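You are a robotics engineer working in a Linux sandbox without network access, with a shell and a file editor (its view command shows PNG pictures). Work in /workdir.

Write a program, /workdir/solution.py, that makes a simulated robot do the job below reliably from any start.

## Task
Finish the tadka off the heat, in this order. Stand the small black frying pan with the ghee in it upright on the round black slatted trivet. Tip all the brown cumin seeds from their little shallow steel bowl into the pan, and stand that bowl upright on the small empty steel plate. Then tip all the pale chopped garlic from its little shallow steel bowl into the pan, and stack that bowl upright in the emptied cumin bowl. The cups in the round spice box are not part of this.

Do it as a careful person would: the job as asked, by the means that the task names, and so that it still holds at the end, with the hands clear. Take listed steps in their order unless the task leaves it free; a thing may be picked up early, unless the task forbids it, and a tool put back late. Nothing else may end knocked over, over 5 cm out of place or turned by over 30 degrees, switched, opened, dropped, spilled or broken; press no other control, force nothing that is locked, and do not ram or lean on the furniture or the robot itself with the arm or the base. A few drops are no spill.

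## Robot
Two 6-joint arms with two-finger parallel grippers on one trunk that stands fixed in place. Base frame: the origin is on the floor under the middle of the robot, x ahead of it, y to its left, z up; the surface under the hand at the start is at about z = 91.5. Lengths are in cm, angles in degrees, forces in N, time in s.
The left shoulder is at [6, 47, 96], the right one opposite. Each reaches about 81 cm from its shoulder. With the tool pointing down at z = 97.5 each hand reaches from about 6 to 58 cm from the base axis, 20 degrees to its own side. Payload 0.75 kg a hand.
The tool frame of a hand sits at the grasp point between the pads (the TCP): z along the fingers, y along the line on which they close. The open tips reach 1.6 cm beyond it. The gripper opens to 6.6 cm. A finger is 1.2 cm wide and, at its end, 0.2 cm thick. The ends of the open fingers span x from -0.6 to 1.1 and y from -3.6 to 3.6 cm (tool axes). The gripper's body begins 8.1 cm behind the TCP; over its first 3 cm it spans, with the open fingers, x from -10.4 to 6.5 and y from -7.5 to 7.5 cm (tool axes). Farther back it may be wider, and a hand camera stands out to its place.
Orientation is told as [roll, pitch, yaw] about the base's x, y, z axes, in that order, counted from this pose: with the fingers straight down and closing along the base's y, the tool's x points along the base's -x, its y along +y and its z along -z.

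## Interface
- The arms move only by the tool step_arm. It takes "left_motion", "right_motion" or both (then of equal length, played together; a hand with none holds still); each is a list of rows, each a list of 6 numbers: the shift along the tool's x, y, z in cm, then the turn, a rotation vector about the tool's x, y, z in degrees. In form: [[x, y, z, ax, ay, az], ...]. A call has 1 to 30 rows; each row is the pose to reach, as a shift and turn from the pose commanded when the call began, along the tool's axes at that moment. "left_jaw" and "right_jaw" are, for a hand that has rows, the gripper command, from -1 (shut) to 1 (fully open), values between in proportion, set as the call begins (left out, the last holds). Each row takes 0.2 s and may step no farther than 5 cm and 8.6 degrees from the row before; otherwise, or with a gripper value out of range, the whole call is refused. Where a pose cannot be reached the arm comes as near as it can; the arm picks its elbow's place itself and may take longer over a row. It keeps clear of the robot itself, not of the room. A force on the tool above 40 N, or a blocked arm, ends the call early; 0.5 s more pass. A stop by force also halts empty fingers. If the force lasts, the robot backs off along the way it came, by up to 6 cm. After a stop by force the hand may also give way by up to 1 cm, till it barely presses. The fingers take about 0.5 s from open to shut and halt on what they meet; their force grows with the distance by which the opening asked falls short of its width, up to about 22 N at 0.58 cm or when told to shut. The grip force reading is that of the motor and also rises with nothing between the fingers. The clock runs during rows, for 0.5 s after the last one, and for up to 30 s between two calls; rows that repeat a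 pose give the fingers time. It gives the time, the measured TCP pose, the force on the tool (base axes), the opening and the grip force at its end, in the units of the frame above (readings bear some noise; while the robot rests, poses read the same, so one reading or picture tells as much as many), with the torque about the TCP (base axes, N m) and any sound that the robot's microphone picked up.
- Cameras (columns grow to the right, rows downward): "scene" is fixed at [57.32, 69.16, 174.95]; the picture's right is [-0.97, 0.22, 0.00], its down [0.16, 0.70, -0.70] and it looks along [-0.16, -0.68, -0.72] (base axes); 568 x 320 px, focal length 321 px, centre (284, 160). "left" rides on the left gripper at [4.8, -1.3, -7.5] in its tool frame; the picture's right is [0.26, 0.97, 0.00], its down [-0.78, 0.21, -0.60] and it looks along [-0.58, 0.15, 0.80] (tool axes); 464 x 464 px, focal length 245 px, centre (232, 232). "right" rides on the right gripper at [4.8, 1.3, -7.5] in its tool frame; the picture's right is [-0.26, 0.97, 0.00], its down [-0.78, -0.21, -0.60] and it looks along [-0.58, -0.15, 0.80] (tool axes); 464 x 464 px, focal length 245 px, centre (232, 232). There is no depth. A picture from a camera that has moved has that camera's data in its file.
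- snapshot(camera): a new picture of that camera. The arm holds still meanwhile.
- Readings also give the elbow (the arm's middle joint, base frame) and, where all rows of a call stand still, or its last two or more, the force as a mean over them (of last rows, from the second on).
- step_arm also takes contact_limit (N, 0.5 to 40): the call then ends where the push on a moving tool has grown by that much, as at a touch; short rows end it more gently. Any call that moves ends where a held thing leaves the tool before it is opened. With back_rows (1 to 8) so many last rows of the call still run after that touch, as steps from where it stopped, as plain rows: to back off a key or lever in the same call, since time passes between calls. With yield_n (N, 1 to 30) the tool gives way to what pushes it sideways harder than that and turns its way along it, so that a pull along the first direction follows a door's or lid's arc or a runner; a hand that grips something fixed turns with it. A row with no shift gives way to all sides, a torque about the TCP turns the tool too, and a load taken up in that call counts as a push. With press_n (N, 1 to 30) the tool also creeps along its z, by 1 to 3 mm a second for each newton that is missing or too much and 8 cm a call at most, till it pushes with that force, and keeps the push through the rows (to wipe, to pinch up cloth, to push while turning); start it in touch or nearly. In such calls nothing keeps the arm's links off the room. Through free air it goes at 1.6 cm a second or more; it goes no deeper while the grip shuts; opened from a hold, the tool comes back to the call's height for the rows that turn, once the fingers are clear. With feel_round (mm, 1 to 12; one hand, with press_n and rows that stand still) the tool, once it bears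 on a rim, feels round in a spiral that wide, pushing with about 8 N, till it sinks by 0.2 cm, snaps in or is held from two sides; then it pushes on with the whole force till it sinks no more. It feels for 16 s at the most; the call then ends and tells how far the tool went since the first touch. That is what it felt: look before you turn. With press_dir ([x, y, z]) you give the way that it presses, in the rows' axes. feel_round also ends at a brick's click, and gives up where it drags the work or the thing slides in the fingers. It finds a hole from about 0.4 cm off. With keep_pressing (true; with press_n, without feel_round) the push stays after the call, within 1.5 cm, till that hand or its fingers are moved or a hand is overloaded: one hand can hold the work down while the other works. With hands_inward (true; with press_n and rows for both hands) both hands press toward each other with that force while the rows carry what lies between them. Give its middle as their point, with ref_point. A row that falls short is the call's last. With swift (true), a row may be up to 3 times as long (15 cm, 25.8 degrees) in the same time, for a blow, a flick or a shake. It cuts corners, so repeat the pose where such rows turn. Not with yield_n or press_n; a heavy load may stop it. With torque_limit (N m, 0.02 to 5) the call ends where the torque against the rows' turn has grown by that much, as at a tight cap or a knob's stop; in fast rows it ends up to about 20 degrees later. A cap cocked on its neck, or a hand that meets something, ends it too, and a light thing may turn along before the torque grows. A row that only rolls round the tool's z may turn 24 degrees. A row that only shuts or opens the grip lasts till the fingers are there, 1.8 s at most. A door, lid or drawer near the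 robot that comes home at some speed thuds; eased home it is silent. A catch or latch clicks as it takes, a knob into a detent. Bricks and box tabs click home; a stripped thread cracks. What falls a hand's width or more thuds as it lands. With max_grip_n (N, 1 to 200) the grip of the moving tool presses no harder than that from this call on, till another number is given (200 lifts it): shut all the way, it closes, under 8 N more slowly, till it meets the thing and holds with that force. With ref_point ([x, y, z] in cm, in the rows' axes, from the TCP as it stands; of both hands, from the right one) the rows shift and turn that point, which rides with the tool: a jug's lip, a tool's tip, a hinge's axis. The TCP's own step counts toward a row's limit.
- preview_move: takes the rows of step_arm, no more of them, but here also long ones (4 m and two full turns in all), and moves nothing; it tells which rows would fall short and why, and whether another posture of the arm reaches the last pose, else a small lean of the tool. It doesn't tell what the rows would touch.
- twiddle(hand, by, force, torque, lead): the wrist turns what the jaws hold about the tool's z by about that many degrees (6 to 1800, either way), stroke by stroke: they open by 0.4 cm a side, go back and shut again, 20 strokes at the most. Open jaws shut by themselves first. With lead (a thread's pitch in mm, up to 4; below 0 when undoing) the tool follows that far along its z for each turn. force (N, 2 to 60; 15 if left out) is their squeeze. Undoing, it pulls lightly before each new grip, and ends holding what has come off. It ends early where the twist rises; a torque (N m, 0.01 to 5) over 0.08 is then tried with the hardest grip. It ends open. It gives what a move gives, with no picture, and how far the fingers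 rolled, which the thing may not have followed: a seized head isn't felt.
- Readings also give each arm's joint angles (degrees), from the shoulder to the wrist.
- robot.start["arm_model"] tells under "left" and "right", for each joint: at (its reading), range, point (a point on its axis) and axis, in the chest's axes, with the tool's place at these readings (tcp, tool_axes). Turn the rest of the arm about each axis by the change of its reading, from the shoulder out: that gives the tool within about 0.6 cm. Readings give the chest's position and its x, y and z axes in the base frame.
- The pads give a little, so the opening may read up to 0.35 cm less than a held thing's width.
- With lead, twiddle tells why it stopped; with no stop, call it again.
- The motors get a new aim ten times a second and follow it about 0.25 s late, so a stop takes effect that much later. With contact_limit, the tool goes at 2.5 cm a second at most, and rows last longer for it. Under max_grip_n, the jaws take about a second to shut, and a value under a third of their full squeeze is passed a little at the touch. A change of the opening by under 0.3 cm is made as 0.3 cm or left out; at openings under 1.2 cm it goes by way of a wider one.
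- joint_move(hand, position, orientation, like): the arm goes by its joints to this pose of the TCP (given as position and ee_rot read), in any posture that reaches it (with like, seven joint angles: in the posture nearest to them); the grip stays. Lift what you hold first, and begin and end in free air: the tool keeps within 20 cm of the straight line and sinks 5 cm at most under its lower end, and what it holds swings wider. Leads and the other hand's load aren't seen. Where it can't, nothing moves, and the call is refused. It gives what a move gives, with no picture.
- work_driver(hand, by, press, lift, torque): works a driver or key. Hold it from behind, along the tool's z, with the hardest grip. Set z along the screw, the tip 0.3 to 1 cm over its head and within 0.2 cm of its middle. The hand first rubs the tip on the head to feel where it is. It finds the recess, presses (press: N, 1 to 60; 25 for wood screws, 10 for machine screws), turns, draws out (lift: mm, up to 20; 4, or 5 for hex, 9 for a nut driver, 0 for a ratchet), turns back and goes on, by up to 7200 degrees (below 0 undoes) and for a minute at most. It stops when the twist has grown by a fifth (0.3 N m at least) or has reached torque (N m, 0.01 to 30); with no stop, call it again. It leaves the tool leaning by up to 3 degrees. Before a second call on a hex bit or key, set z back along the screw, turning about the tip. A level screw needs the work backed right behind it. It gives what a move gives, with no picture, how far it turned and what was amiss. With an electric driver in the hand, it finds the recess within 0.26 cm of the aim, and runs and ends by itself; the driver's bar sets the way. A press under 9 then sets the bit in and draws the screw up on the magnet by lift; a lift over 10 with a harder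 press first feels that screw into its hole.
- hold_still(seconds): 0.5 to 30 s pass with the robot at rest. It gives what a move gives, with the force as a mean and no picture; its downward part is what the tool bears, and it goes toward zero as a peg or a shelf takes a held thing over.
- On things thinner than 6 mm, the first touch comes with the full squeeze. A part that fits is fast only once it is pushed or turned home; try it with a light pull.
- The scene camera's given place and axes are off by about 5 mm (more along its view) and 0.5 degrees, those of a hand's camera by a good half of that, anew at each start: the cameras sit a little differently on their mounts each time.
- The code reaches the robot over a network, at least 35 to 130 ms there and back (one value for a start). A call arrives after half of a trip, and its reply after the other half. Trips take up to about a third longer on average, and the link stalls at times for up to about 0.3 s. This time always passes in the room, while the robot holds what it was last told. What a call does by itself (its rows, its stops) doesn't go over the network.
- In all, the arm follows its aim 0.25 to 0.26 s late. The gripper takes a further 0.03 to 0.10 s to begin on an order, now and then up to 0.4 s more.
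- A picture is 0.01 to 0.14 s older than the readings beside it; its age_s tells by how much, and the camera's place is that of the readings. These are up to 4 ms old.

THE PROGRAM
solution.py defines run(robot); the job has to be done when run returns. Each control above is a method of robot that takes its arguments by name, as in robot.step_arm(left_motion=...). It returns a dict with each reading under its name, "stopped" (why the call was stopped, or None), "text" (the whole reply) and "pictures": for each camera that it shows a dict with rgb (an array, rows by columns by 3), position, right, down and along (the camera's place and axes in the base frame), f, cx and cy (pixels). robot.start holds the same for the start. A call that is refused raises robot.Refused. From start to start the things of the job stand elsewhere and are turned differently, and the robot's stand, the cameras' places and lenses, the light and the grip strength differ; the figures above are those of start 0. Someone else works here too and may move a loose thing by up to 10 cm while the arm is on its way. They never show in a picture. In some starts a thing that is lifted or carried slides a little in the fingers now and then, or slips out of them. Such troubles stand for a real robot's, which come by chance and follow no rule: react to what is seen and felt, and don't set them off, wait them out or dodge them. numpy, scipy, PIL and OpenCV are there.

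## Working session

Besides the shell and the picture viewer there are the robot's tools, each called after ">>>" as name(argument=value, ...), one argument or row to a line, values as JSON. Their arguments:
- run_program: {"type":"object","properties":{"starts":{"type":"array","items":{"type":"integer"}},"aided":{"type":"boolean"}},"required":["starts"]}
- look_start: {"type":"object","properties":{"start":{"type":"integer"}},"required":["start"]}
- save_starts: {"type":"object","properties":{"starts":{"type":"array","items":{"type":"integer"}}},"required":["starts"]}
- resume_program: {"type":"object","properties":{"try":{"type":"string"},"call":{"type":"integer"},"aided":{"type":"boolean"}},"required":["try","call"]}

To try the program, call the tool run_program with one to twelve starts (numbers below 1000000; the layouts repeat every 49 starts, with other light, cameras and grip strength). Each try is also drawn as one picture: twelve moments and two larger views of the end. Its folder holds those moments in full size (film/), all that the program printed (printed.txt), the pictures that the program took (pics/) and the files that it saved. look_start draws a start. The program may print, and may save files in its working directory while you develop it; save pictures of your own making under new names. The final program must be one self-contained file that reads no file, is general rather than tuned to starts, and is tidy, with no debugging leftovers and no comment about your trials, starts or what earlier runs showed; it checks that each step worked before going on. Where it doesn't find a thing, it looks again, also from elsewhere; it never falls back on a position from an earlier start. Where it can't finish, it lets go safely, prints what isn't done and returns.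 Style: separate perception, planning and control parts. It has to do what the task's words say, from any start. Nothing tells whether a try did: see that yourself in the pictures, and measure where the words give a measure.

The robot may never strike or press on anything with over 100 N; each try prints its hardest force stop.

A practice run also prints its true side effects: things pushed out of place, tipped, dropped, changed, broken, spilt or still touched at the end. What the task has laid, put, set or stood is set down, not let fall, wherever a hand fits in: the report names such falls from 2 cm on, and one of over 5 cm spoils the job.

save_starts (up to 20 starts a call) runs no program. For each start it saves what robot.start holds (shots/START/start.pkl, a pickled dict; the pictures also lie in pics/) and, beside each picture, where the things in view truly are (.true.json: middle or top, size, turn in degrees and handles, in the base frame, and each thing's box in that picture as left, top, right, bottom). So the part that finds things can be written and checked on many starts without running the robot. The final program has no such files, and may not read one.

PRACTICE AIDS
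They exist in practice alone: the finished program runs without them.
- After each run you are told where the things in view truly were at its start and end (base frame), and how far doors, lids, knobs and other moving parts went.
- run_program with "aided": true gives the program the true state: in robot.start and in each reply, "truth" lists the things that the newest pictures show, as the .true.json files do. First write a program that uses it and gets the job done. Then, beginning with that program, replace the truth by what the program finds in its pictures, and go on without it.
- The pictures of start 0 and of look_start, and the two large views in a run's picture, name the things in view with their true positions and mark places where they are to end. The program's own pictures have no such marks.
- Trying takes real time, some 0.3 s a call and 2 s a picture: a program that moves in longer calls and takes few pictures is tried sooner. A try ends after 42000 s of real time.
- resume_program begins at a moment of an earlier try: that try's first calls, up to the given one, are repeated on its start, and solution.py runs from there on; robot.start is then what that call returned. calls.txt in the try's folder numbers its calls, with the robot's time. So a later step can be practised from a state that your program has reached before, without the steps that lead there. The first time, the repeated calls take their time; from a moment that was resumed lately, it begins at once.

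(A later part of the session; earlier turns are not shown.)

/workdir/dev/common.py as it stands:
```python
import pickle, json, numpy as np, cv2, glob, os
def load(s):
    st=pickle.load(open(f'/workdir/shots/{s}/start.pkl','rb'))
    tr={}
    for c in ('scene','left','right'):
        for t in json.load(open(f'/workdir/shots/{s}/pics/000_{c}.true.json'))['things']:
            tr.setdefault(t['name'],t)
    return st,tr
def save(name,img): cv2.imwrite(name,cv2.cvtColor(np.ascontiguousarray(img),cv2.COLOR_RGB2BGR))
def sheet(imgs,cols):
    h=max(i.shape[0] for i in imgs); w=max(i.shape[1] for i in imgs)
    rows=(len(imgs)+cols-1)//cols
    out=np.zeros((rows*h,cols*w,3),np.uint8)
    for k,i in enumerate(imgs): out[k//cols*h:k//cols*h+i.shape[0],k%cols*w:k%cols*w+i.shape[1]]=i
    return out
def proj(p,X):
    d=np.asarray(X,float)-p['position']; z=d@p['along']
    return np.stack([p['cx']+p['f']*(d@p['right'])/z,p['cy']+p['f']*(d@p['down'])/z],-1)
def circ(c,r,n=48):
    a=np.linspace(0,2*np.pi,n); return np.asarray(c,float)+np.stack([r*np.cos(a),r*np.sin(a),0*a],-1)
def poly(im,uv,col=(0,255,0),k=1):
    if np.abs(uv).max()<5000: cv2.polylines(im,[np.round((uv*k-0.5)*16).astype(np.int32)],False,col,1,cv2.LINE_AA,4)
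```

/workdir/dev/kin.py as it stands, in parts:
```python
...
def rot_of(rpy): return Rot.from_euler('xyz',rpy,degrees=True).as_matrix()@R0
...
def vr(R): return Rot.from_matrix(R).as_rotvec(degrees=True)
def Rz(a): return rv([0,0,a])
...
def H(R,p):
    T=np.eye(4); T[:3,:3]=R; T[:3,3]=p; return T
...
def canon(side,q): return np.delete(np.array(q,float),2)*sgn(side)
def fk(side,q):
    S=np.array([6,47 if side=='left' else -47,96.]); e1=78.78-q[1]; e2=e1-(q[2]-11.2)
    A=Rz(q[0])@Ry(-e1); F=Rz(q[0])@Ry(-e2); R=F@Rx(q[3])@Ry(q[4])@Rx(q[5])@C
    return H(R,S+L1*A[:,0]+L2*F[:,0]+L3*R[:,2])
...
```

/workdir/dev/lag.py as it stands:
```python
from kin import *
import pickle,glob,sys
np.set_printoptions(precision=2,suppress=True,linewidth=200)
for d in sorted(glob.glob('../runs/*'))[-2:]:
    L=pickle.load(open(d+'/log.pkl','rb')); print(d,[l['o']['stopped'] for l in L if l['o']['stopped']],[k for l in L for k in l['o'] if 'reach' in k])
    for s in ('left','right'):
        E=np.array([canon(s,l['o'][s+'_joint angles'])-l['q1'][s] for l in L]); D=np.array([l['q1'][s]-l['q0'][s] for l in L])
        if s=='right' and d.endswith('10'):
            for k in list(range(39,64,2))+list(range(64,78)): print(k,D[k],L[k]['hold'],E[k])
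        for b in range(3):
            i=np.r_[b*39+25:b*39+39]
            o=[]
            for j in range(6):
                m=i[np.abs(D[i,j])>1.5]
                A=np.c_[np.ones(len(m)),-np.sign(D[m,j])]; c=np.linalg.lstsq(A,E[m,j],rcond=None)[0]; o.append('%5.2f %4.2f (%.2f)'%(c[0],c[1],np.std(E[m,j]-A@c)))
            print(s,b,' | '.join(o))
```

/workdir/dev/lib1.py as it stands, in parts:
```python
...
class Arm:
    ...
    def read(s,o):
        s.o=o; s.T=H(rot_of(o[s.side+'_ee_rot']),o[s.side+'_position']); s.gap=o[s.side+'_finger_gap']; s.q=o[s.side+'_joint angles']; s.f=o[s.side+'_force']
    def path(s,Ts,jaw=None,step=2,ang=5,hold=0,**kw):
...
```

>>> run_program(
  starts=[10,19],
  aided=true,
)

```text
start 10: the program ran to its end; ended at 180 s after 117 calls; force stops 0; side effects: none; picture: runs/008_start10/film.png
truly, at the start (base frame, cm): small frying pan middle [72.2, 24.3, 95.7], turned 96.0 degrees; trivet middle [48.8, 17.5, 92.4], turned -32.0 degrees; cumin bowl middle [51.0, -31.9, 92.6], turned 152.0 degrees; chilli plate middle [39.3, -13.4, 92.3], turned -117.0 degrees; garlic bowl middle [54.0, 43.2, 92.6], turned -46.0 degrees; front left knob middle [63.1, 47.2, 93.2], turned to 0.0 degrees (shut 0.0, open 180.0); back left knob middle [63.1, 40.7, 93.2], turned to 0.0 degrees (shut 0.0, open 180.0); back right knob middle [63.1, 34.2, 93.2], turned to 0.0 degrees (shut 0.0, open 180.0); garam masala cup middle [66.8, -50.1, 93.7], turned -90.0 degrees; front right knob middle [63.1, 27.7, 93.2], turned to 0.0 degrees (shut 0.0, open 180.0)
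truly, at the end (base frame, cm): small frying pan middle [72.2, 24.3, 95.7], turned 96.0 degrees; trivet middle [48.8, 17.5, 92.4], turned -32.0 degrees; cumin bowl middle [51.0, -31.9, 92.6], turned 152.0 degrees; chilli plate middle [39.3, -13.4, 92.3], turned -117.0 degrees; garlic bowl middle [54.0, 43.2, 92.6], turned -46.0 degrees; back right knob middle [63.1, 34.2, 93.2], turned to 0.0 degrees (shut 0.0, open 180.0); front right knob middle [63.1, 27.7, 93.2], turned to 0.0 degrees (shut 0.0, open 180.0); back left knob middle [63.1, 40.7, 93.2], turned to 0.0 degrees (shut 0.0, open 180.0); measuring teaspoon middle [67.0, -32.1, 91.7], turned -152.0 degrees; quarter teaspoon middle [66.0, -27.1, 91.6], turned -158.0 degrees; front left knob middle [63.1, 47.2, 93.2], turned to 0.0 degrees (shut 0.0, open 180.0); ground coriander cup middle [71.1, -45.4, 93.7], turned -90.0 degrees; hing pot middle [79.5, -17.5, 94.3], turned -82.0 degrees; front right coil middle [74.3, 16.5, 92.8], turned to -0.0 degrees (shut 0.0, open 100.0); garam masala cup middle [66.8, -50.1, 93.7], turned -90.0 degrees; hing pot lid middle [80.7, -22.7, 92.1], turned -90.0 degrees
truly, parts that move: front left knob turns from 0 (shut) to 180 (open) degrees: 0 at the start, 0 to 0 on the way, 0 at the end; back left knob turns from 0 (shut) to 180 (open) degrees: 0 at the start, 0 to 0 on the way, 0 at the end; back right knob turns from 0 (shut) to 180 (open) degrees: 0 at the start, 0 to 0 on the way, 0 at the end; front right knob turns from 0 (shut) to 180 (open) degrees: 0 at the start, 0 to 0 on the way, 0 at the end; front left coil turns from 0 (shut) to 100 (open) degrees: -0 at the start, -0 to -0 on the way, -0 at the end; front right coil turns from 0 (shut) to 100 (open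) degrees: -0 at the start, -0 to -0 on the way, -0 at the end

start 19: the program ran to its end; ended at 179 s after 117 calls; force stops 0; side effects: none; picture: runs/008_start19/film.png
truly, at the start (base frame, cm): small frying pan middle [72.2, 24.3, 95.7], turned 96.0 degrees; trivet middle [48.4, 7.5, 92.4], turned -5.0 degrees; cumin bowl middle [53.2, -26.8, 92.6], turned -127.0 degrees; chilli plate middle [48.0, -11.0, 92.3], turned -90.0 degrees; garlic bowl middle [44.7, 22.8, 92.6], turned -109.0 degrees; front left knob middle [63.1, 47.2, 93.2], turned to 0.0 degrees (shut 0.0, open 180.0); back left knob middle [63.1, 40.7, 93.2], turned to 0.0 degrees (shut 0.0, open 180.0); back right knob middle [63.1, 34.2, 93.2], turned to 0.0 degrees (shut 0.0, open 180.0); garam masala cup middle [66.8, -50.1, 93.7], turned -90.0 degrees; front right knob middle [63.1, 27.7, 93.2], turned to 0.0 degrees (shut 0.0, open 180.0)
truly, at the end (base frame, cm): small frying pan middle [72.2, 24.3, 95.7], turned 96.0 degrees; trivet middle [48.4, 7.5, 92.4], turned -5.0 degrees; cumin bowl middle [53.2, -26.8, 92.6], turned -127.0 degrees; chilli plate middle [48.0, -11.0, 92.3], turned -90.0 degrees; garlic bowl middle [44.7, 22.8, 92.6], turned -109.0 degrees; measuring teaspoon middle [67.0, -32.1, 91.7], turned -152.0 degrees; quarter teaspoon middle [66.0, -27.1, 91.6], turned -158.0 degrees; back right knob middle [63.1, 34.2, 93.2], turned to 0.0 degrees (shut 0.0, open 180.0); front right knob middle [63.1, 27.7, 93.2], turned to 0.0 degrees (shut 0.0, open 180.0); back left knob middle [63.1, 40.7, 93.2], turned to 0.0 degrees (shut 0.0, open 180.0); ground coriander cup middle [71.1, -45.4, 93.7], turned -90.0 degrees; hing pot middle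 [79.5, -17.5, 94.3], turned -82.0 degrees; front left knob middle [63.1, 47.2, 93.2], turned to 0.0 degrees (shut 0.0, open 180.0); hing pot lid middle [80.7, -22.7, 92.1], turned -90.0 degrees; peppercorns cup middle [77.3, -46.8, 93.7], turned -90.0 degrees; round spice box middle [73.0, -51.5, 94.3], turned -90.0 degrees
truly, parts that move: front left knob turns from 0 (shut) to 180 (open) degrees: 0 at the start, 0 to 0 on the way, 0 at the end; back left knob turns from 0 (shut) to 180 (open) degrees: 0 at the start, 0 to 0 on the way, 0 at the end; back right knob turns from 0 (shut) to 180 (open) degrees: 0 at the start, 0 to 0 on the way, 0 at the end; front right knob turns from 0 (shut) to 180 (open) degrees: 0 at the start, 0 to 0 on the way, 0 at the end; front left coil turns from 0 (shut) to 100 (open) degrees: -0 at the start, -0 to -0 on the way, -0 at the end; front right coil turns from 0 (shut) to 100 (open) degrees: -0 at the start, -0 to -0 on the way, -0 at the end
```

```bash
cd /workdir/dev; python3 lag.py
```

```text
../runs/008_start10 [] []
left 0  0.08 0.12 (0.13) |  0.65 0.81 (0.12) | -0.20 0.27 (0.13) | -0.02 0.22 (0.18) |  0.34 0.31 (0.18) |  0.04 0.22 (0.22)
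left 1 -0.07 0.18 (0.10) |  1.31 1.01 (0.10) | -0.69 0.12 (0.37) |  0.76 0.32 (0.34) |  0.54 0.11 (0.18) | -0.32 0.24 (0.32)
left 2 -0.07 0.05 (0.12) |  1.92 1.25 (0.51) | -2.19 0.00 (0.66) | -0.25 0.29 (0.33) |  1.07 0.19 (0.18) |  1.17 0.21 (0.45)
39 [ 26.45  25.01 -30.85  41.29 -20.74 -59.66] 0 [-0.1  0.   0.6 -0.6  0.5 -0.1]
41 [ 0.4  0.4 -0.4  0.4  0.4  0.4] 0 [ 0.   0.1  0.3 -0.8  0.1 -0.2]
43 [ 0.4  0.4 -0.4  0.4  0.4  0.4] 0 [ 0.1  0.   0.3 -1.2  0.   0.1]
45 [ 0.4  0.4 -0.4  0.4  0.4  0.4] 0 [ 0.2  0.2 -0.2 -1.4  0.3  0.4]
47 [-0.4 -0.4  0.4 -0.4 -0.4 -0.4] 0 [ 0.4  1.1 -0.9 -0.7  0.4  0.4]
49 [-0.4 -0.4  0.4 -0.4 -0.4 -0.4] 0 [ 0.4  1.9 -0.6 -0.8  0.6  0.5]
51 [-0.4 -0.4  0.4 -0.4 -0.4 -0.4] 0 [ 0.4  2.5 -1.  -0.7  0.8  0.7]
53 [-0.4 -0.4  0.4 -0.4 -0.4 -0.4] 0 [ 0.3  2.7 -1.4 -1.   0.8  0.6]
55 [-0.4 -0.4  0.4 -0.4 -0.4 -0.4] 0 [ 0.3  2.3 -0.6 -0.7  0.3  0.3]
57 [-0.4 -0.4  0.4 -0.4 -0.4 -0.4] 0 [ 0.2  2.5 -0.7 -0.3  0.6 -0. ]
59 [ 0.4  0.4 -0.4  0.4  0.4  0.4] 0 [-0.2  1.7  0.1 -0.5  0.1 -0.2]
61 [ 0.4  0.4 -0.4  0.4  0.4  0.4] 0 [ 0.1  0.8  0.1 -1.3  0.1  0.2]
63 [ 0.4  0.4 -0.4  0.4  0.4  0.4] 0 [ 0.2  0.4 -0.4 -1.1  0.1  0.3]
64 [  1.69   2.94   1.25  -4.39   4.17 -15.15] 0 [-0.09  0.06 -0.75 -0.61  0.03  0.45]
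65 [-0.82 -2.75 -0.6   5.79 -3.87 13.88] 0 [ 0.23  1.91  0.35 -0.69  0.19 -0.33]
66 [ 0.02 -2.43 -2.15  1.4   0.26 -4.19] 4 [ 0.11  2.14  0.2  -0.9   0.14  0.26]
67 [-2.25  1.65  0.95 -2.57 -0.71  8.21] 4 [ 0.16  0.49 -0.65 -0.52  0.55 -0.34]
68 [ 0.94 -0.15  0.73 -1.66 -0.56 -4.01] 4 [-0.08  0.63 -1.18 -0.86  0.71  0.57]
69 [-2.33  0.18 -2.48 -5.25 -1.56 -0.1 ] 0 [ 0.35  0.75 -1.4  -1.01  1.37  0.87]
70 [4.14 1.   2.01 4.48 1.93 0.4 ] 0 [-0.09  0.24 -1.21 -1.19  0.24  0.16]
71 [-1.66 -2.41  0.92  4.07 -3.4   5.88] 4 [ 0.17  2.36 -0.73 -0.86  0.74  0.18]
72 [  7.7    3.36   3.66  -6.68   7.83 -18.83] 4 [ 0.07  0.5  -1.39 -1.18  0.52  0.71]
73 [-3.7  -1.6  -2.67 -2.29 -5.   14.88] 0 [ 0.27  2.1   0.28 -0.49  0.62 -0.27]
74 [-7.32 -1.18 -3.36 14.85 -3.06 -3.11] 0 [ 0.28  2.39 -0.46 -1.34  0.98  0.65]
75 [ 6.03  0.27  0.7  -2.55  5.95 -3.82] 0 [-0.04  1.82 -0.66 -0.39 -0.07  0.07]
76 [ -2.09   0.92   1.44 -14.37   2.49  -1.14] 4 [ 0.24  0.9  -0.69 -0.92  0.34  0.41]
77 [-0.38 -4.24  2.8  -5.17  0.78 17.12] 4 [ 0.32  1.85 -0.1  -0.55  0.06 -0.11]
right 0 -0.00 0.12 (0.11) |  0.46 0.93 (0.13) |  0.10 0.48 (0.24) | -0.04 0.21 (0.15) |  0.17 0.33 (0.15) | -0.01 0.21 (0.21)
right 1  0.10 0.14 (0.06) |  1.21 0.86 (0.19) | -0.62 0.28 (0.63) | -0.87 0.15 (0.26) |  0.50 0.28 (0.31) |  0.14 0.31 (0.21)
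right 2  0.12 0.13 (0.12) |  1.46 0.96 (0.56) | -1.51 -0.67 (0.06) |  0.10 0.21 (0.40) |  0.55 0.26 (0.35) | -0.64 0.09 (0.45)
../runs/008_start19 [] []
left 0  0.05 0.23 (0.13) |  0.53 0.87 (0.21) | -0.04 0.44 (0.21) |  0.00 0.11 (0.15) |  0.17 0.24 (0.16) | -0.02 0.23 (0.19)
left 1 -0.09 0.16 (0.08) |  1.35 0.99 (0.16) | -0.34 0.35 (0.45) |  0.81 0.41 (0.25) |  0.42 0.32 (0.28) | -0.29 -0.05 (0.42)
left 2 -0.22 0.17 (0.08) |  1.93 1.18 (0.49) | -1.87 0.68 (0.92) | -0.02 0.24 (0.26) |  0.72 0.11 (0.46) |  0.76 0.22 (0.50)
right 0  0.03 0.19 (0.12) |  0.55 0.97 (0.09) |  0.07 0.53 (0.20) |  0.06 0.31 (0.17) |  0.18 0.12 (0.13) | -0.01 0.12 (0.16)
right 1  0.10 0.14 (0.09) |  1.21 1.00 (0.29) | -0.28 0.29 (0.24) | -0.71 0.24 (0.13) |  0.44 0.20 (0.14) |  0.11 0.09 (0.21)
right 2  0.15 0.18 (0.10) |  1.79 0.79 (0.25) | -1.37 0.62 (0.42) |  0.07 0.23 (0.27) |  0.60 0.12 (0.40) | -0.54 0.06 (0.52)
```

```bash
cd /workdir/dev; cat > lag2.py <<'E'
from kin import *
import pickle,glob,sys
np.set_printoptions(precision=2,suppress=True,linewidth=200)
LAG=np.array([.15,.97,.45,.25,.22,.2])
for d in sorted(glob.glob('../runs/008*')):
    L=pickle.load(open(d+'/log.pkl','rb'))
    for s in ('left','right'):
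        x=L[0]['q0'][s].copy(); R=[]
        for l in L:
            x=np.clip(x,l['q1'][s]-LAG,l['q1'][s]+LAG)
            T=fk(s,x); M=H(rot_of(l['o'][s+'_ee_rot']),l['o'][s+'_position'])
            A=Rz(x[0]); R.append(np.r_[A.T@(M-T)[:3,3],A.T@vr(M[:3,:3]@T[:3,:3].T), canon(s,l['o'][s+'_joint angles'])-x])
        R=np.array(R)
        for b in range(3): r=R[b*39+1:b*39+39]; print(s,b,r.mean(0)[:6],r.std(0)[:6])
E
python3 lag2.py
```

```text
left 0 [ 0.22 -0.02 -0.51  0.    0.84  0.04] [0.1  0.11 0.19 0.16 0.27 0.15]
left 1 [ 0.62 -0.04 -1.11  0.49  1.24  0.01] [0.11 0.1  0.29 0.22 0.39 0.14]
left 2 [ 0.64 -0.07 -0.97  0.05  1.3  -0.02] [0.12 0.09 0.29 0.2  0.37 0.12]
right 0 [ 0.18 -0.02 -0.53 -0.    0.79 -0.02] [0.07 0.07 0.1  0.18 0.2  0.12]
right 1 [ 0.63  0.04 -1.25 -0.64  1.29 -0.05] [0.1  0.1  0.23 0.19 0.24 0.11]
right 2 [ 0.67  0.05 -0.99 -0.18  1.24 -0.01] [0.22 0.07 0.43 0.22 0.49 0.13]
left 0 [ 0.23 -0.01 -0.51 -0.02  0.76  0.05] [0.09 0.08 0.14 0.19 0.19 0.1 ]
left 1 [ 0.66 -0.02 -1.24  0.54  1.3   0.03] [0.13 0.08 0.29 0.23 0.33 0.14]
left 2 [ 0.74 -0.1  -1.1   0.16  1.4  -0.01] [0.19 0.07 0.38 0.2  0.4  0.16]
right 0 [ 0.18 -0.01 -0.53  0.02  0.78  0.03] [0.05 0.06 0.09 0.16 0.16 0.15]
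right 1 [ 0.6   0.06 -1.27 -0.6   1.28  0.  ] [0.16 0.1  0.29 0.18 0.29 0.1 ]
right 2 [ 0.63  0.13 -0.95 -0.1   1.14  0.06] [0.22 0.09 0.43 0.25 0.44 0.13]
```

```bash
cd /workdir
mkdir -p dev/src; cat > dev/src/10_geometry.py <<'E'
# ----------------------------------------------------------------------------
# Geometry (cm and degrees; poses are 4 x 4 matrices, singly or in stacks)
# ----------------------------------------------------------------------------

X, Y, Z = np.eye(3)
FINGERS_DOWN = np.diag([-1.0, 1.0, -1.0, 1.0])


def shift(offset):
    offset = np.asarray(offset, float)
    pose = np.tile(np.eye(4), offset.shape[:-1] + (1, 1))
    pose[..., :3, 3] = offset
    return pose


def turn(axis, angle=1.0):
    vector = np.asarray(angle, float)[..., None] * axis
    pose = shift(np.zeros_like(vector))
    matrices = Rotation.from_rotvec(vector.reshape(-1, 3), degrees=True).as_matrix()
    pose[..., :3, :3] = matrices.reshape(vector.shape + (3,))
    return pose


def rise(height):
    return shift(np.asarray(height, float)[..., None] * Z)


def stand(point, yaw):
    return shift(point) @ turn(Z, yaw)


def origin(pose):
    return pose[..., :3, 3]


def apply(pose, points):
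    return np.asarray(points, float) @ np.swapaxes(pose[..., :3, :3], -1, -2) + (
        origin(pose) if np.ndim(points) == 1 else origin(pose)[..., None, :])


def rotation_vector(pose):
    return Rotation.from_matrix(pose[..., :3, :3]).as_rotvec(degrees=True)


def heading(vector):
    vector = np.asarray(vector)
    return np.degrees(np.arctan2(vector[..., 1], vector[..., 0]))


def direction(angle):
    angle = np.radians(angle)
    return np.stack([np.cos(angle), np.sin(angle), np.zeros_like(angle)], -1)


def wrap(angle):
    return (angle + 180.0) % 360.0 - 180.0


def apart(a, b):
    """Horizontal distance between points."""
    return np.linalg.norm(np.asarray(a)[..., :2] - np.asarray(b)[..., :2], axis=-1)


def at_height(point, height):
    return np.array([point[0], point[1], height])


def line(start, end, step=2.0, swing=5.0):
    """Poses after `start` up to `end`, in steps of at most `step` and `swing`."""
    offset, spin = origin(end) - origin(start), rotation_vector(end @ inv(start))
    count = int(max(np.linalg.norm(offset) / step, np.linalg.norm(spin) / swing)) + 1
    share = np.arange(1, count + 1) / count
    poses = turn(spin, share) @ start
    poses[:, :3, 3] = origin(start) + share[:, None] * offset
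    return poses


def through(poses, step=2.0, swing=5.0):
    """Straight lines from the first pose through all the others."""
    return np.concatenate([line(a, b, step, swing) for a, b in zip(poses[:-1], poses[1:])])


class Kinematics:
    """One arm: waist, shoulder, elbow and a spherical wrist, from the robot's own model.

    Its angles are the waist's heading, the upper arm's elevation, the elbow's bend,
    and the wrist's roll, pitch and roll.
    """

    STRAIGHT = turn(Y, 90.0)

    def __init__(self, model, chest):
        points = np.array(model["point"]) + chest
        self.shoulder, elbow, wrist = points[1], points[3], points[5]
        self.upper, self.fore = norm(elbow - self.shoulder), norm(wrist - elbow)
        self.hand = norm(np.array(model["tcp"]) + chest - wrist)
        tool = shift(np.array(model["tcp"]) + chest)
        tool[:3, :3] = Rotation.from_matrix(np.array(model["tool_axes"]).T).as_matrix()
        self.home = tool
        forearm = (wrist - elbow) / self.fore
        side = np.cross(Z, direction(heading(wrist - self.shoulder)))
        axes = np.delete(model["axis"], 2, 0)
        self.sign = np.sign((axes * [Z, -side, side, forearm, side, tool[:3, 2]]).sum(1))
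        self.zero = self.inverse(tool) - self.sign * np.delete(model["at"], 2)
        ends = np.delete(model["range"], 2, 0) * self.sign[:, None] + self.zero[:, None]
        self.low, self.high = ends.min(1), ends.max(1)

    def readings(self, angles):
        return np.insert((angles - self.zero) * self.sign, 2, 0.0)

    def angles(self, readings):
        return np.delete(readings, 2) * self.sign + self.zero

    def frames(self, angles):
        """The elbow's, the wrist's and the tool's poses."""
        waist, lift, bend, roll, pitch, spin = np.moveaxis(angles, -1, 0)
        elbow = stand(self.shoulder, waist) @ turn(Y, -lift) @ shift(self.upper * X)
        wrist = elbow @ turn(Y, bend) @ shift(self.fore * X)
        tool = wrist @ turn(X, roll) @ turn(Y, pitch) @ turn(X, spin) @ shift(self.hand * X)
        return elbow, wrist, tool @ self.STRAIGHT

    def forward(self, angles):
        return self.frames(angles)[2]

    def stretch(self, poses):
        """The vector from the shoulder to the wrist."""
        return origin(poses) - self.hand * poses[..., :3, 2] - self.shoulder

    def inverse(self, poses):
        """Angles with the elbow up and the wrist pitched forward."""
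        span = self.stretch(poses)
        length = norm(span, axis=-1)
        slope = np.degrees(np.arcsin(span[..., 2] / length))

        def corner(a, b):
            cosine = (a * a + length * length - b * b) / (2 * a * length)
            return np.degrees(np.arccos(np.clip(cosine, -1, 1)))

        above, below = corner(self.upper, self.fore), corner(self.fore, self.upper)
        forearm = turn(Z, heading(span)) @ turn(Y, below - slope)
        m = np.swapaxes(forearm, -1, -2)[..., :3, :3] @ (poses @ self.STRAIGHT.T)[..., :3, :3]
        wrist = [np.arctan2(m[..., 1, 0], -m[..., 2, 0]), np.arccos(np.clip(m[..., 0, 0], -1, 1)),
                 np.arctan2(m[..., 0, 1], m[..., 0, 2])]
        return np.stack([heading(span), slope + above, above + below, *np.degrees(wrist)], -1)

    def slack(self, paths):
        """How far each path stays from the arm's limits: about cm, below 0 if it fails."""
        angles = self.inverse(paths)
        limits = np.minimum(angles - self.low, self.high - angles).min(-1) / 4 - 1
        reach = self.upper + self.fore - 0.8 - norm(self.stretch(paths), axis=-1)
        bent = (angles[..., 4] - 10) / 4
        slack = np.minimum(np.minimum(limits, reach), bent).min(-1)
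        jump = np.abs(np.diff(angles, axis=-2)).max((-1, -2), initial=0)
        return np.where(jump > 120, np.minimum(slack, -5.0), slack)
E
cat > dev/src/00_head.py <<'E'
"""Finish a tadka: pan onto the trivet, cumin and garlic into it, the bowls stacked on the plate."""

import itertools
from dataclasses import dataclass

import cv2
import numpy as np
from numpy.linalg import inv, norm
from scipy.spatial.transform import Rotation

E
cd dev; cat > reach.py <<'E'
exec(open('src/00_head.py').read()+open('src/10_geometry.py').read())
from common import load
np.set_printoptions(precision=1,suppress=True,linewidth=200)
st=load(0)[0]; K={s:Kinematics(st['arm_model'][s],np.array(st['chest position'])) for s in('left','right')}
print(K['left'].low,K['left'].high,K['left'].sign,K['right'].sign,K['left'].zero,np.abs(K['left'].forward(K['left'].inverse(K['left'].home))-K['left'].home).max())
BALLS=np.array([[0,-6,-9,2.3],[0,6,-9,2.3],[0,-3,-9,2.3],[0,3,-9,2.3],[5.3,0,-8,2.2],[-8.7,0,-12.2,3.0],[0,0,-16,3.5],[0,0,-20,3.5],[2,0,-4.5,2],[-2,0,-4.5,2]])
def grip(tau,s,flip):
    d=1.3; x=d*np.tan(np.radians(tau+20))/2*(tau>0)
    return shift([0,s*3.05,0])@turn(X,-s*9.)@shift([x,0,-d])@turn(Y,-float(tau))@FINGERS_DOWN@turn(Z,180.*flip)@shift([-.25,0,-1.6])
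def need(P,pan):
    B=apply(P,BALLS[:,:3]); r=BALLS[:,3]
    h=np.maximum(apart(B,pan)-6.4,0); top=np.where(h<r+1.5,96.8+np.sqrt(np.maximum((r+1.5)**2-h*h,0)),0)
    return (np.maximum(top,94.2+r+1)-B[...,2]).max(-1)
TH=np.linspace(0,125,9)
for s in range(0,40):
    tr=load(s)[1]; pan=np.array(tr['trivet']['centre']); out=f'{s:2d}'
    for side in ('right','left'):
      k=K[side]; rad=heading(pan-k.shoulder); out+=f' | {apart(pan,k.shoulder):.0f}'
      for flip in (0,1):
        best=(-99,)
        for tau,sd,phi in itertools.product((35,),(1,-1),(15,30,45,60,75,90,105)):
            G=grip(tau,sd,flip); az=rad+np.arange(-90,91,10.); u=direction(-sd*float(phi))
            lip=pan[None,:]*[1,1,0]+[0,0,99.5]-1.5*direction(az-sd*phi)
            P=stand(lip,az)[:,None]@turn(np.cross(Z,u),TH)[None]@shift(-3.1*u)@G
            up=np.maximum(need(P,pan),0); P=rise(up)@P
            sl=np.minimum(k.slack(P[:,3:]),k.slack(P[:,:4]-shift(4*direction(rad))+np.eye(4))); sc=np.minimum(sl,2)*3-up.max(1); i=sc.argmax()
            if sc[i]>best[0]: best=(sc[i],sd,phi,az[i]-rad,sl[i],99.5+up[i].max())
        out+=' [s%+d phi%3d az%4d sl%4.1f z%5.1f]'%best[1:]
    if s%2==0: print(out)
E
time python3 reach.py
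```

```text
[-175.     8.8   -9.2 -175.  -105.  -175.1] [175.  182.8 166.8 175.  126.  174.9] [-1. -1.  1. -1.  1. -1.] [ 1. -1.  1.  1.  1.  1.] [ -0.   78.8 -11.2   0.   -0.   -0.1] 1.4210854715202004e-14
 0 | 63 [s-1 phi 90 az   0 sl 3.6 z103.9] [s+1 phi105 az  20 sl 1.7 z105.2] | 54 [s+1 phi 60 az -59 sl 2.4 z100.7] [s+1 phi 45 az -59 sl 2.4 z 99.5]
 2 | 58 [s+1 phi 60 az -40 sl 3.1 z100.7] [s+1 phi 60 az -30 sl 2.2 z100.3] | 61 [s+1 phi 75 az -30 sl 3.1 z102.4] [s+1 phi 60 az -40 sl 1.0 z100.3]
 4 | 73 [s-1 phi105 az   0 sl-3.2 z105.2] [s+1 phi105 az   9 sl-3.0 z105.2] | 48 [s+1 phi 60 az -59 sl 7.0 z100.7] [s+1 phi 30 az -90 sl 2.5 z 99.5]
 6 | 59 [s+1 phi 60 az -40 sl 2.1 z100.7] [s+1 phi 60 az -30 sl 2.4 z100.3] | 57 [s+1 phi 60 az -50 sl 2.2 z100.7] [s+1 phi 60 az -20 sl 2.5 z100.3]
 8 | 56 [s+1 phi 60 az -50 sl 3.3 z100.7] [s+1 phi 45 az -50 sl 2.4 z 99.5] | 58 [s+1 phi 60 az -30 sl 3.0 z100.7] [s+1 phi 60 az -30 sl 2.2 z100.3]
10 | 77 [s-1 phi105 az   0 sl-7.4 z105.2] [s+1 phi105 az   0 sl-6.9 z105.2] | 52 [s+1 phi 60 az -60 sl 3.9 z100.7] [s+1 phi 30 az -70 sl 2.4 z 99.5]
12 | 66 [s+1 phi 90 az -10 sl 2.0 z103.9] [s+1 phi105 az  20 sl 1.8 z105.2] | 56 [s+1 phi 60 az -40 sl 5.0 z100.7] [s+1 phi 45 az -50 sl 2.0 z 99.5]
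14 | 62 [s+1 phi 75 az -20 sl 2.3 z102.4] [s+1 phi105 az  20 sl 1.6 z105.2] | 45 [s+1 phi 60 az -70 sl 4.4 z100.7] [s+1 phi 30 az -90 sl 2.7 z 99.5]
16 | 63 [s+1 phi 75 az -20 sl 1.6 z102.4] [s+1 phi105 az  20 sl 1.7 z105.2] | 43 [s+1 phi 60 az -70 sl 4.4 z100.7] [s+1 phi 30 az -89 sl 2.3 z 99.5]
18 | 66 [s-1 phi 90 az  10 sl 1.7 z103.9] [s+1 phi105 az  20 sl 1.8 z105.2] | 48 [s+1 phi 60 az -80 sl 2.1 z100.7] [s+1 phi 30 az -90 sl 2.3 z 99.5]
20 | 75 [s+1 phi105 az   0 sl-5.2 z105.2] [s-1 phi105 az -10 sl-5.0 z105.2] | 35 [s+1 phi 60 az -70 sl 5.1 z100.7] [s+1 phi 30 az -70 sl 2.3 z 99.5]
22 | 65 [s+1 phi 90 az -10 sl 2.6 z103.9] [s+1 phi105 az  19 sl 1.8 z105.2] | 55 [s+1 phi 60 az -50 sl 3.8 z100.7] [s+1 phi 45 az -60 sl 2.3 z 99.5]
24 | 67 [s+1 phi105 az   0 sl 2.4 z105.2] [s+1 phi105 az  20 sl 1.2 z105.2] | 54 [s+1 phi 60 az -60 sl 2.2 z100.7] [s+1 phi 45 az -60 sl 2.4 z 99.5]
26 | 70 [s+1 phi105 az   0 sl 0.0 z105.2] [s+1 phi105 az  19 sl-1.6 z105.2] | 47 [s+1 phi 60 az -80 sl 2.0 z100.7] [s+1 phi 30 az -89 sl 3.1 z 99.5]
28 | 65 [s-1 phi 90 az  10 sl 2.6 z103.9] [s+1 phi105 az  20 sl 1.8 z105.2] | 51 [s+1 phi 60 az -60 sl 4.8 z100.7] [s+1 phi 30 az -70 sl 3.2 z 99.5]
30 | 55 [s+1 phi 60 az -50 sl 3.7 z100.7] [s+1 phi 45 az -60 sl 2.2 z 99.5] | 52 [s+1 phi 60 az -60 sl 4.1 z100.7] [s+1 phi 30 az -70 sl 2.5 z 99.5]
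32 | 62 [s+1 phi 75 az -20 sl 2.2 z102.4] [s+1 phi105 az  20 sl 1.6 z105.2] | 56 [s+1 phi 60 az -49 sl 2.8 z100.7] [s+1 phi 45 az -49 sl 1.9 z 99.5]
34 | 50 [s+1 phi 60 az -70 sl 3.0 z100.7] [s+1 phi 30 az -80 sl 2.3 z 99.5] | 54 [s+1 phi 60 az -60 sl 2.2 z100.7] [s+1 phi 45 az -60 sl 2.5 z 99.5]
36 | 61 [s+1 phi 75 az -30 sl 2.4 z102.4] [s-1 phi 60 az  40 sl 0.3 z100.3] | 53 [s+1 phi 60 az -40 sl 7.7 z100.7] [s+1 phi 45 az -60 sl 2.2 z 99.5]
38 | 58 [s+1 phi 60 az -40 sl 3.6 z100.7] [s-1 phi 60 az  30 sl 1.9 z100.3] | 56 [s+1 phi 60 az -20 sl 2.7 z100.7] [s-1 phi 45 az  50 sl 1.9 z 99.5]
real	0m1.762s
user	0m1.689s
sys	0m0.150s
```

```bash
cd /workdir/dev; cat > src/40_arm.py <<'E'
# ----------------------------------------------------------------------------
# Control: one arm
# ----------------------------------------------------------------------------

JOINT_LAG = np.array([0.15, 0.97, 0.45, 0.25, 0.22, 0.2])  # what friction holds each joint back
FULL_GAP = 6.6


class Arm:
    """Follows tool paths, leading the joints by their friction and allowing for their sag."""

    def __init__(self, robot, side):
        self.robot, self.side = robot, side
        self.kin = Kinematics(robot.start["arm_model"][side], np.array(robot.start["chest position"]))
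        self.read(robot.start)
        self.aim = self.pose.copy()
        self.lead = np.zeros(6)

    def read(self, reply):
        self.reply = reply
        self.pose = shift(reply[self.side + "_position"])
        self.pose[:3, :3] = Rotation.from_euler("xyz", reply[self.side + "_ee_rot"], degrees=True).as_matrix()
        self.pose = self.pose @ FINGERS_DOWN
        self.gap = reply[self.side + "_finger_gap"]

    def commands(self, path):
        """The poses to command so that the tool follows the path, and the joints' lead at each."""
        before = self.kin.inverse(self.pose)
        waist = before[0]
        led = self.kin.forward(before + self.lead)
        sag, twist = origin(self.aim) - origin(led), rotation_vector(self.aim @ inv(led))
        lead, poses, leads = self.lead, [self.aim], []
        for angles in self.kin.inverse(path):
            lead = np.clip(lead + 8 * JOINT_LAG * (angles - before), -JOINT_LAG, JOINT_LAG)
            before = angles
            led = self.kin.forward(angles + lead)
            swung = turn(Z, angles[0] - waist)
            pose = turn(apply(swung, twist)) @ led
            pose[:3, 3] = origin(led) + apply(swung, sag)
            span = self.kin.stretch(pose)
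            excess = norm(span) - (self.kin.upper + self.kin.fore - 0.1)
            pose[:3, 3] -= max(excess, 0.0) * span / norm(span)
            steps = line(poses[-1], pose, 4.8, 8.3)
            poses.extend(steps)
            leads.extend([lead] * len(steps))
        return np.array(poses[1:]), leads

    def send(self, poses, **options):
        local = inv(self.aim) @ poses
        rows = np.hstack([origin(local), rotation_vector(local)]).round(4).tolist()
        self.read(self.robot.step_arm(**{self.side + "_motion": rows}, **options))
        stopped = self.reply["stopped"]
        if not stopped:
            self.aim = poses[-1]
        elif "row's line" in stopped:
            self.aim = poses[np.argmin(norm(origin(poses) - origin(self.pose), axis=1))]
        else:
            self.aim, self.lead = self.pose.copy(), np.zeros(6)
        return not stopped

    def follow(self, path, **options):
        """Returns whether the path was run to its end."""
        poses, leads = self.commands(path)
        for part in np.array_split(np.arange(len(poses)), (len(poses) + 29) // 30):
            self.lead = leads[part[-1]]
            if not self.send(poses[part], **options):
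                return False
        return True

    def move(self, goal, step=1.5, **options):
        return self.follow(line(self.pose, goal, step), **options)

    def settle(self, goal, tolerance=0.2, step=1.5):
        """Moves to the goal and corrects until the readings agree with it."""
        for _ in range(4):
            if not self.move(goal, step):
                return False
            if norm(origin(goal) - origin(self.pose)) < tolerance:
                break
        return True

    def jaws(self, gap, **options):
        command = float(np.clip(2 * gap / FULL_GAP - 1, -1, 1))
        return self.send(np.array([self.aim] * 4), **{self.side + "_jaw": command}, **options)
E
cat > hook0.py <<'E'

import pickle
LOG=[]; OUT=open('dev.txt','w')
np.set_printoptions(precision=2,suppress=True,linewidth=200)
def say(*a): print(*a,file=OUT,flush=True)
_follow=Arm.follow
def follow(s,path,**k):
    r=_follow(s,path,**k); o=s.reply
    say(' ',s.side[0],o['time_s'],origin(path[-1]).round(1),'err',origin(s.pose)-origin(path[-1]),rotation_vector(s.pose@inv(path[-1])).round(1),'sl %.1f'%s.kin.slack(path),'f',o[s.side+'_force'],'gap',s.gap,[l for l in o['text'].split('\n') if not l.startswith(('left_','right_','chest','time')) and 'allow a turn' not in l] or '')
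    return r
Arm.follow=follow
def snap(a,c=None,tag=''):
    o=a.robot.snapshot(camera=c or a.side); o['T']=a.pose; o['gap']=a.gap; o['tag']=tag; o['side']=a.side; LOG.append(o); return o
def truth(o): return {t['name']:t for t in o.get('truth',[])}
def show(tag,o,*names):
    for k,t in truth(o).items():
        if any(n in k for n in names): say('>>',tag,k,t['centre'],t['yaw'],'tilt',t['tilt'],t['foot_top_z'],{a:b for a,b in t.items() if a not in('size','box','name','centre','yaw','tilt','foot_top_z','handles')} or '')
def dump(): pickle.dump(LOG,open('log.pkl','wb'))
def transit(a,goal):
    q0,q1=a.kin.inverse(a.pose),a.kin.inverse(goal); s=np.linspace(0,1,int(np.abs(q1-q0).max()/4)+6)[1:,None]
    a.follow(a.kin.forward(q0+(q1-q0)*s+np.sin(s*np.pi)*[0,6,0,0,0,0]))
def grip(tau,s,flip,d=1.3):
    x=d*np.tan(np.radians(tau+20))/2*(tau>0)
    return shift([0,s*3.05,0])@turn(X,-s*9.)@shift([x,0,-d])@turn(Y,-float(tau))@FINGERS_DOWN@turn(Z,180.*flip)@shift([-.25,0,-1.6])
E
cat > t1.py <<'E'
def run(robot):
    L=Arm(robot,'left'); R=Arm(robot,'right'); T=truth(robot.start)
    p=T['small frying pan']; c=at_height(np.array(p['centre'])-6.65*direction(p['yaw']),96.5)
    def hg(r,lean,tau,dep): return shift([-r,0,0])@turn(X,float(lean))@turn(Y,-float(tau))@FINGERS_DOWN@turn(Z,180.)@shift([-.25,0,dep-1.6])
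    y0,y1=p['yaw'],116.
    a=stand(c,y0+180)@hg(11.5,22,35,2.2)
    transit(L,a@rise(-8)); snap(L,tag='hover'); L.settle(a@rise(-4)); snap(L); L.jaws(5); L.settle(a,step=0.8); snap(L)
    L.follow(np.array([stand(c,y0+(y1-y0)*k+180)@shift([0,2.2*min(1,k*4),0])@hg(11.5,22*(1-k),35,2.2) for k in np.linspace(0,1,15)[1:]]))
    o=snap(L); show('swung',o,'frying')
    p=truth(o)['small frying pan']; c=at_height(np.array(p['centre'])-6.65*direction(p['yaw']),96.5)
    G=hg(10.3,0,35,3.0); g=stand(c,p['yaw']+180)@G
    L.settle(g,step=.7); snap(L); L.jaws(0); show('shut',snap(L),'frying')
    L.move(rise(3.2)@g,step=.5); show('up',snap(L),'frying')
    t=at_height(T['trivet']['centre'],96.7)
    L.follow(np.array([stand(c+(t-c)*k+3.2*Z,p['yaw']+180+(35-p['yaw'])*k)@G for k in np.linspace(0,1,28)[1:]])); show('over',snap(L),'frying')
    e=stand(t,215.)@G
    L.settle(rise(1.5)@e,step=.5); show('low',snap(L),'frying')
    L.move(rise(-1.5)@e,step=.25,contact_limit=5); show('touch',snap(L),'frying')
    L.jaws(4.5); show('open',snap(L),'frying'); L.move(L.pose@rise(-7)); snap(L); transit(L,L.kin.home)
    pan=t
    b=at_height(T['cumin bowl']['centre'],93.7); k=R.kin
    G=grip(35,1,1); g=stand(b,heading(b-k.shoulder)+25)@G
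    transit(R,rise(8)@g); snap(R,tag='hover'); R.jaws(2.6); R.settle(rise(3)@g); snap(R); R.settle(g,step=.6); snap(R); R.jaws(0); show('shut',snap(R),'cumin')
    R.move(rise(7)@g,step=.7); show('up',snap(R),'cumin')
    az=heading(pan-k.shoulder)+20; phi=100.; u=direction(-phi)
    def P(th): return stand(at_height(pan,np.interp(th,[0,70,125],[101,101,104.5]))-1.*direction(az-phi),az)@turn(np.cross(Z,u),float(th))@shift(-3.1*u)@G
    R.move(P(0)); 
    for th in (30,45,55,65,75,85,95,105,115,125):
        R.move(P(th)); show(str(th),snap(R,tag=str(th)),'cumin')
    snap(R,'scene')
    R.follow(np.array([P(th) for th in range(120,-1,-5)])); snap(R); R.move(shift([-6,-10,3])@R.pose); snap(R); snap(R,'scene')
    dump()
E
cat src/00* src/10* src/40* hook0.py t1.py > ../solution.py
```

```text
(no output)
```

>>> run_program(
  starts=[0],
  aided=true,
)

```text
start 0: the program ran to its end; ended at 95 s after 75 calls; force stops 0; side effects: cumin bowl is still touched; picture: runs/009_start0/film.png
truly, at the start (base frame, cm): small frying pan middle [67.2, 19.3, 95.7], turned 96.0 degrees; trivet middle [40.5, 5.9, 92.4], turned -65.0 degrees; cumin bowl middle [46.4, -38.7, 92.6], turned -86.0 degrees; chilli plate middle [34.5, -25.7, 92.3], turned 80.0 degrees; garlic bowl middle [39.8, 36.5, 92.6], turned 4.0 degrees; front left knob middle [58.1, 42.2, 93.2], turned to 0.0 degrees (shut 0.0, open 180.0); back left knob middle [58.1, 35.7, 93.2], turned to 0.0 degrees (shut 0.0, open 180.0); garam masala cup middle [61.8, -55.1, 93.7], turned -90.0 degrees; back right knob middle [58.1, 29.2, 93.2], turned to 0.0 degrees (shut 0.0, open 180.0); measuring teaspoon middle [62.0, -37.1, 91.7], turned -152.0 degrees; quarter teaspoon middle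 [61.0, -32.1, 91.6], turned -158.0 degrees; ground coriander cup middle [66.1, -50.4, 93.7], turned -90.0 degrees; salt cup middle [63.7, -61.2, 93.7], turned -90.0 degrees; top right drawer unit pan drawer middle [50.1, -53.0, 77.8], slid to 0.0 (shut 0.0, open 47.5); front right knob middle [58.1, 22.7, 93.2], turned to 0.0 degrees (shut 0.0, open 180.0)
truly, at the end (base frame, cm): small frying pan middle [45.2, 10.3, 95.8], turned 37.0 degrees; trivet middle [40.5, 5.9, 92.4], turned -65.0 degrees; cumin bowl middle [30.2, -1.3, 103.3], turned -33.0 degrees; chilli plate middle [34.5, -25.7, 92.3], turned 80.0 degrees; garlic bowl middle [39.8, 36.5, 92.6], turned 4.0 degrees; front left knob middle [58.1, 42.2, 93.2], turned to 0.0 degrees (shut 0.0, open 180.0); back left knob middle [58.1, 35.7, 93.2], turned to 0.0 degrees (shut 0.0, open 180.0); front right knob middle [58.1, 22.7, 93.2], turned to 0.0 degrees (shut 0.0, open 180.0); back right knob middle [58.1, 29.2, 93.2], turned to 0.0 degrees (shut 0.0, open 180.0)
truly, parts that move: front left knob turns from 0 (shut) to 180 (open) degrees: 0 at the start, 0 to 0 on the way, 0 at the end; back left knob turns from 0 (shut) to 180 (open) degrees: 0 at the start, 0 to 0 on the way, 0 at the end; back right knob turns from 0 (shut) to 180 (open) degrees: 0 at the start, 0 to 0 on the way, 0 at the end; top right drawer unit pan drawer slides from 0 (shut) to 475 (open) mm: 0 at the start, 0 to 0 on the way, 0 at the end; front right knob turns from 0 (shut) to 180 (open) degrees: 0 at the start, 0 to 0 on the way, 0 at the end; front right coil turns from 0 (shut) to 100 (open) degrees: -0 at the start, -0 to -0 on the way, -0 at the end; front left coil turns from 0 (shut) to 100 (open) degrees: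 -0 at the start, -0 to -0 on the way, -0 at the end; back right coil turns from 0 (shut) to 100 (open) degrees: -0 at the start, -0 to -0 on the way, -0 at the end
```

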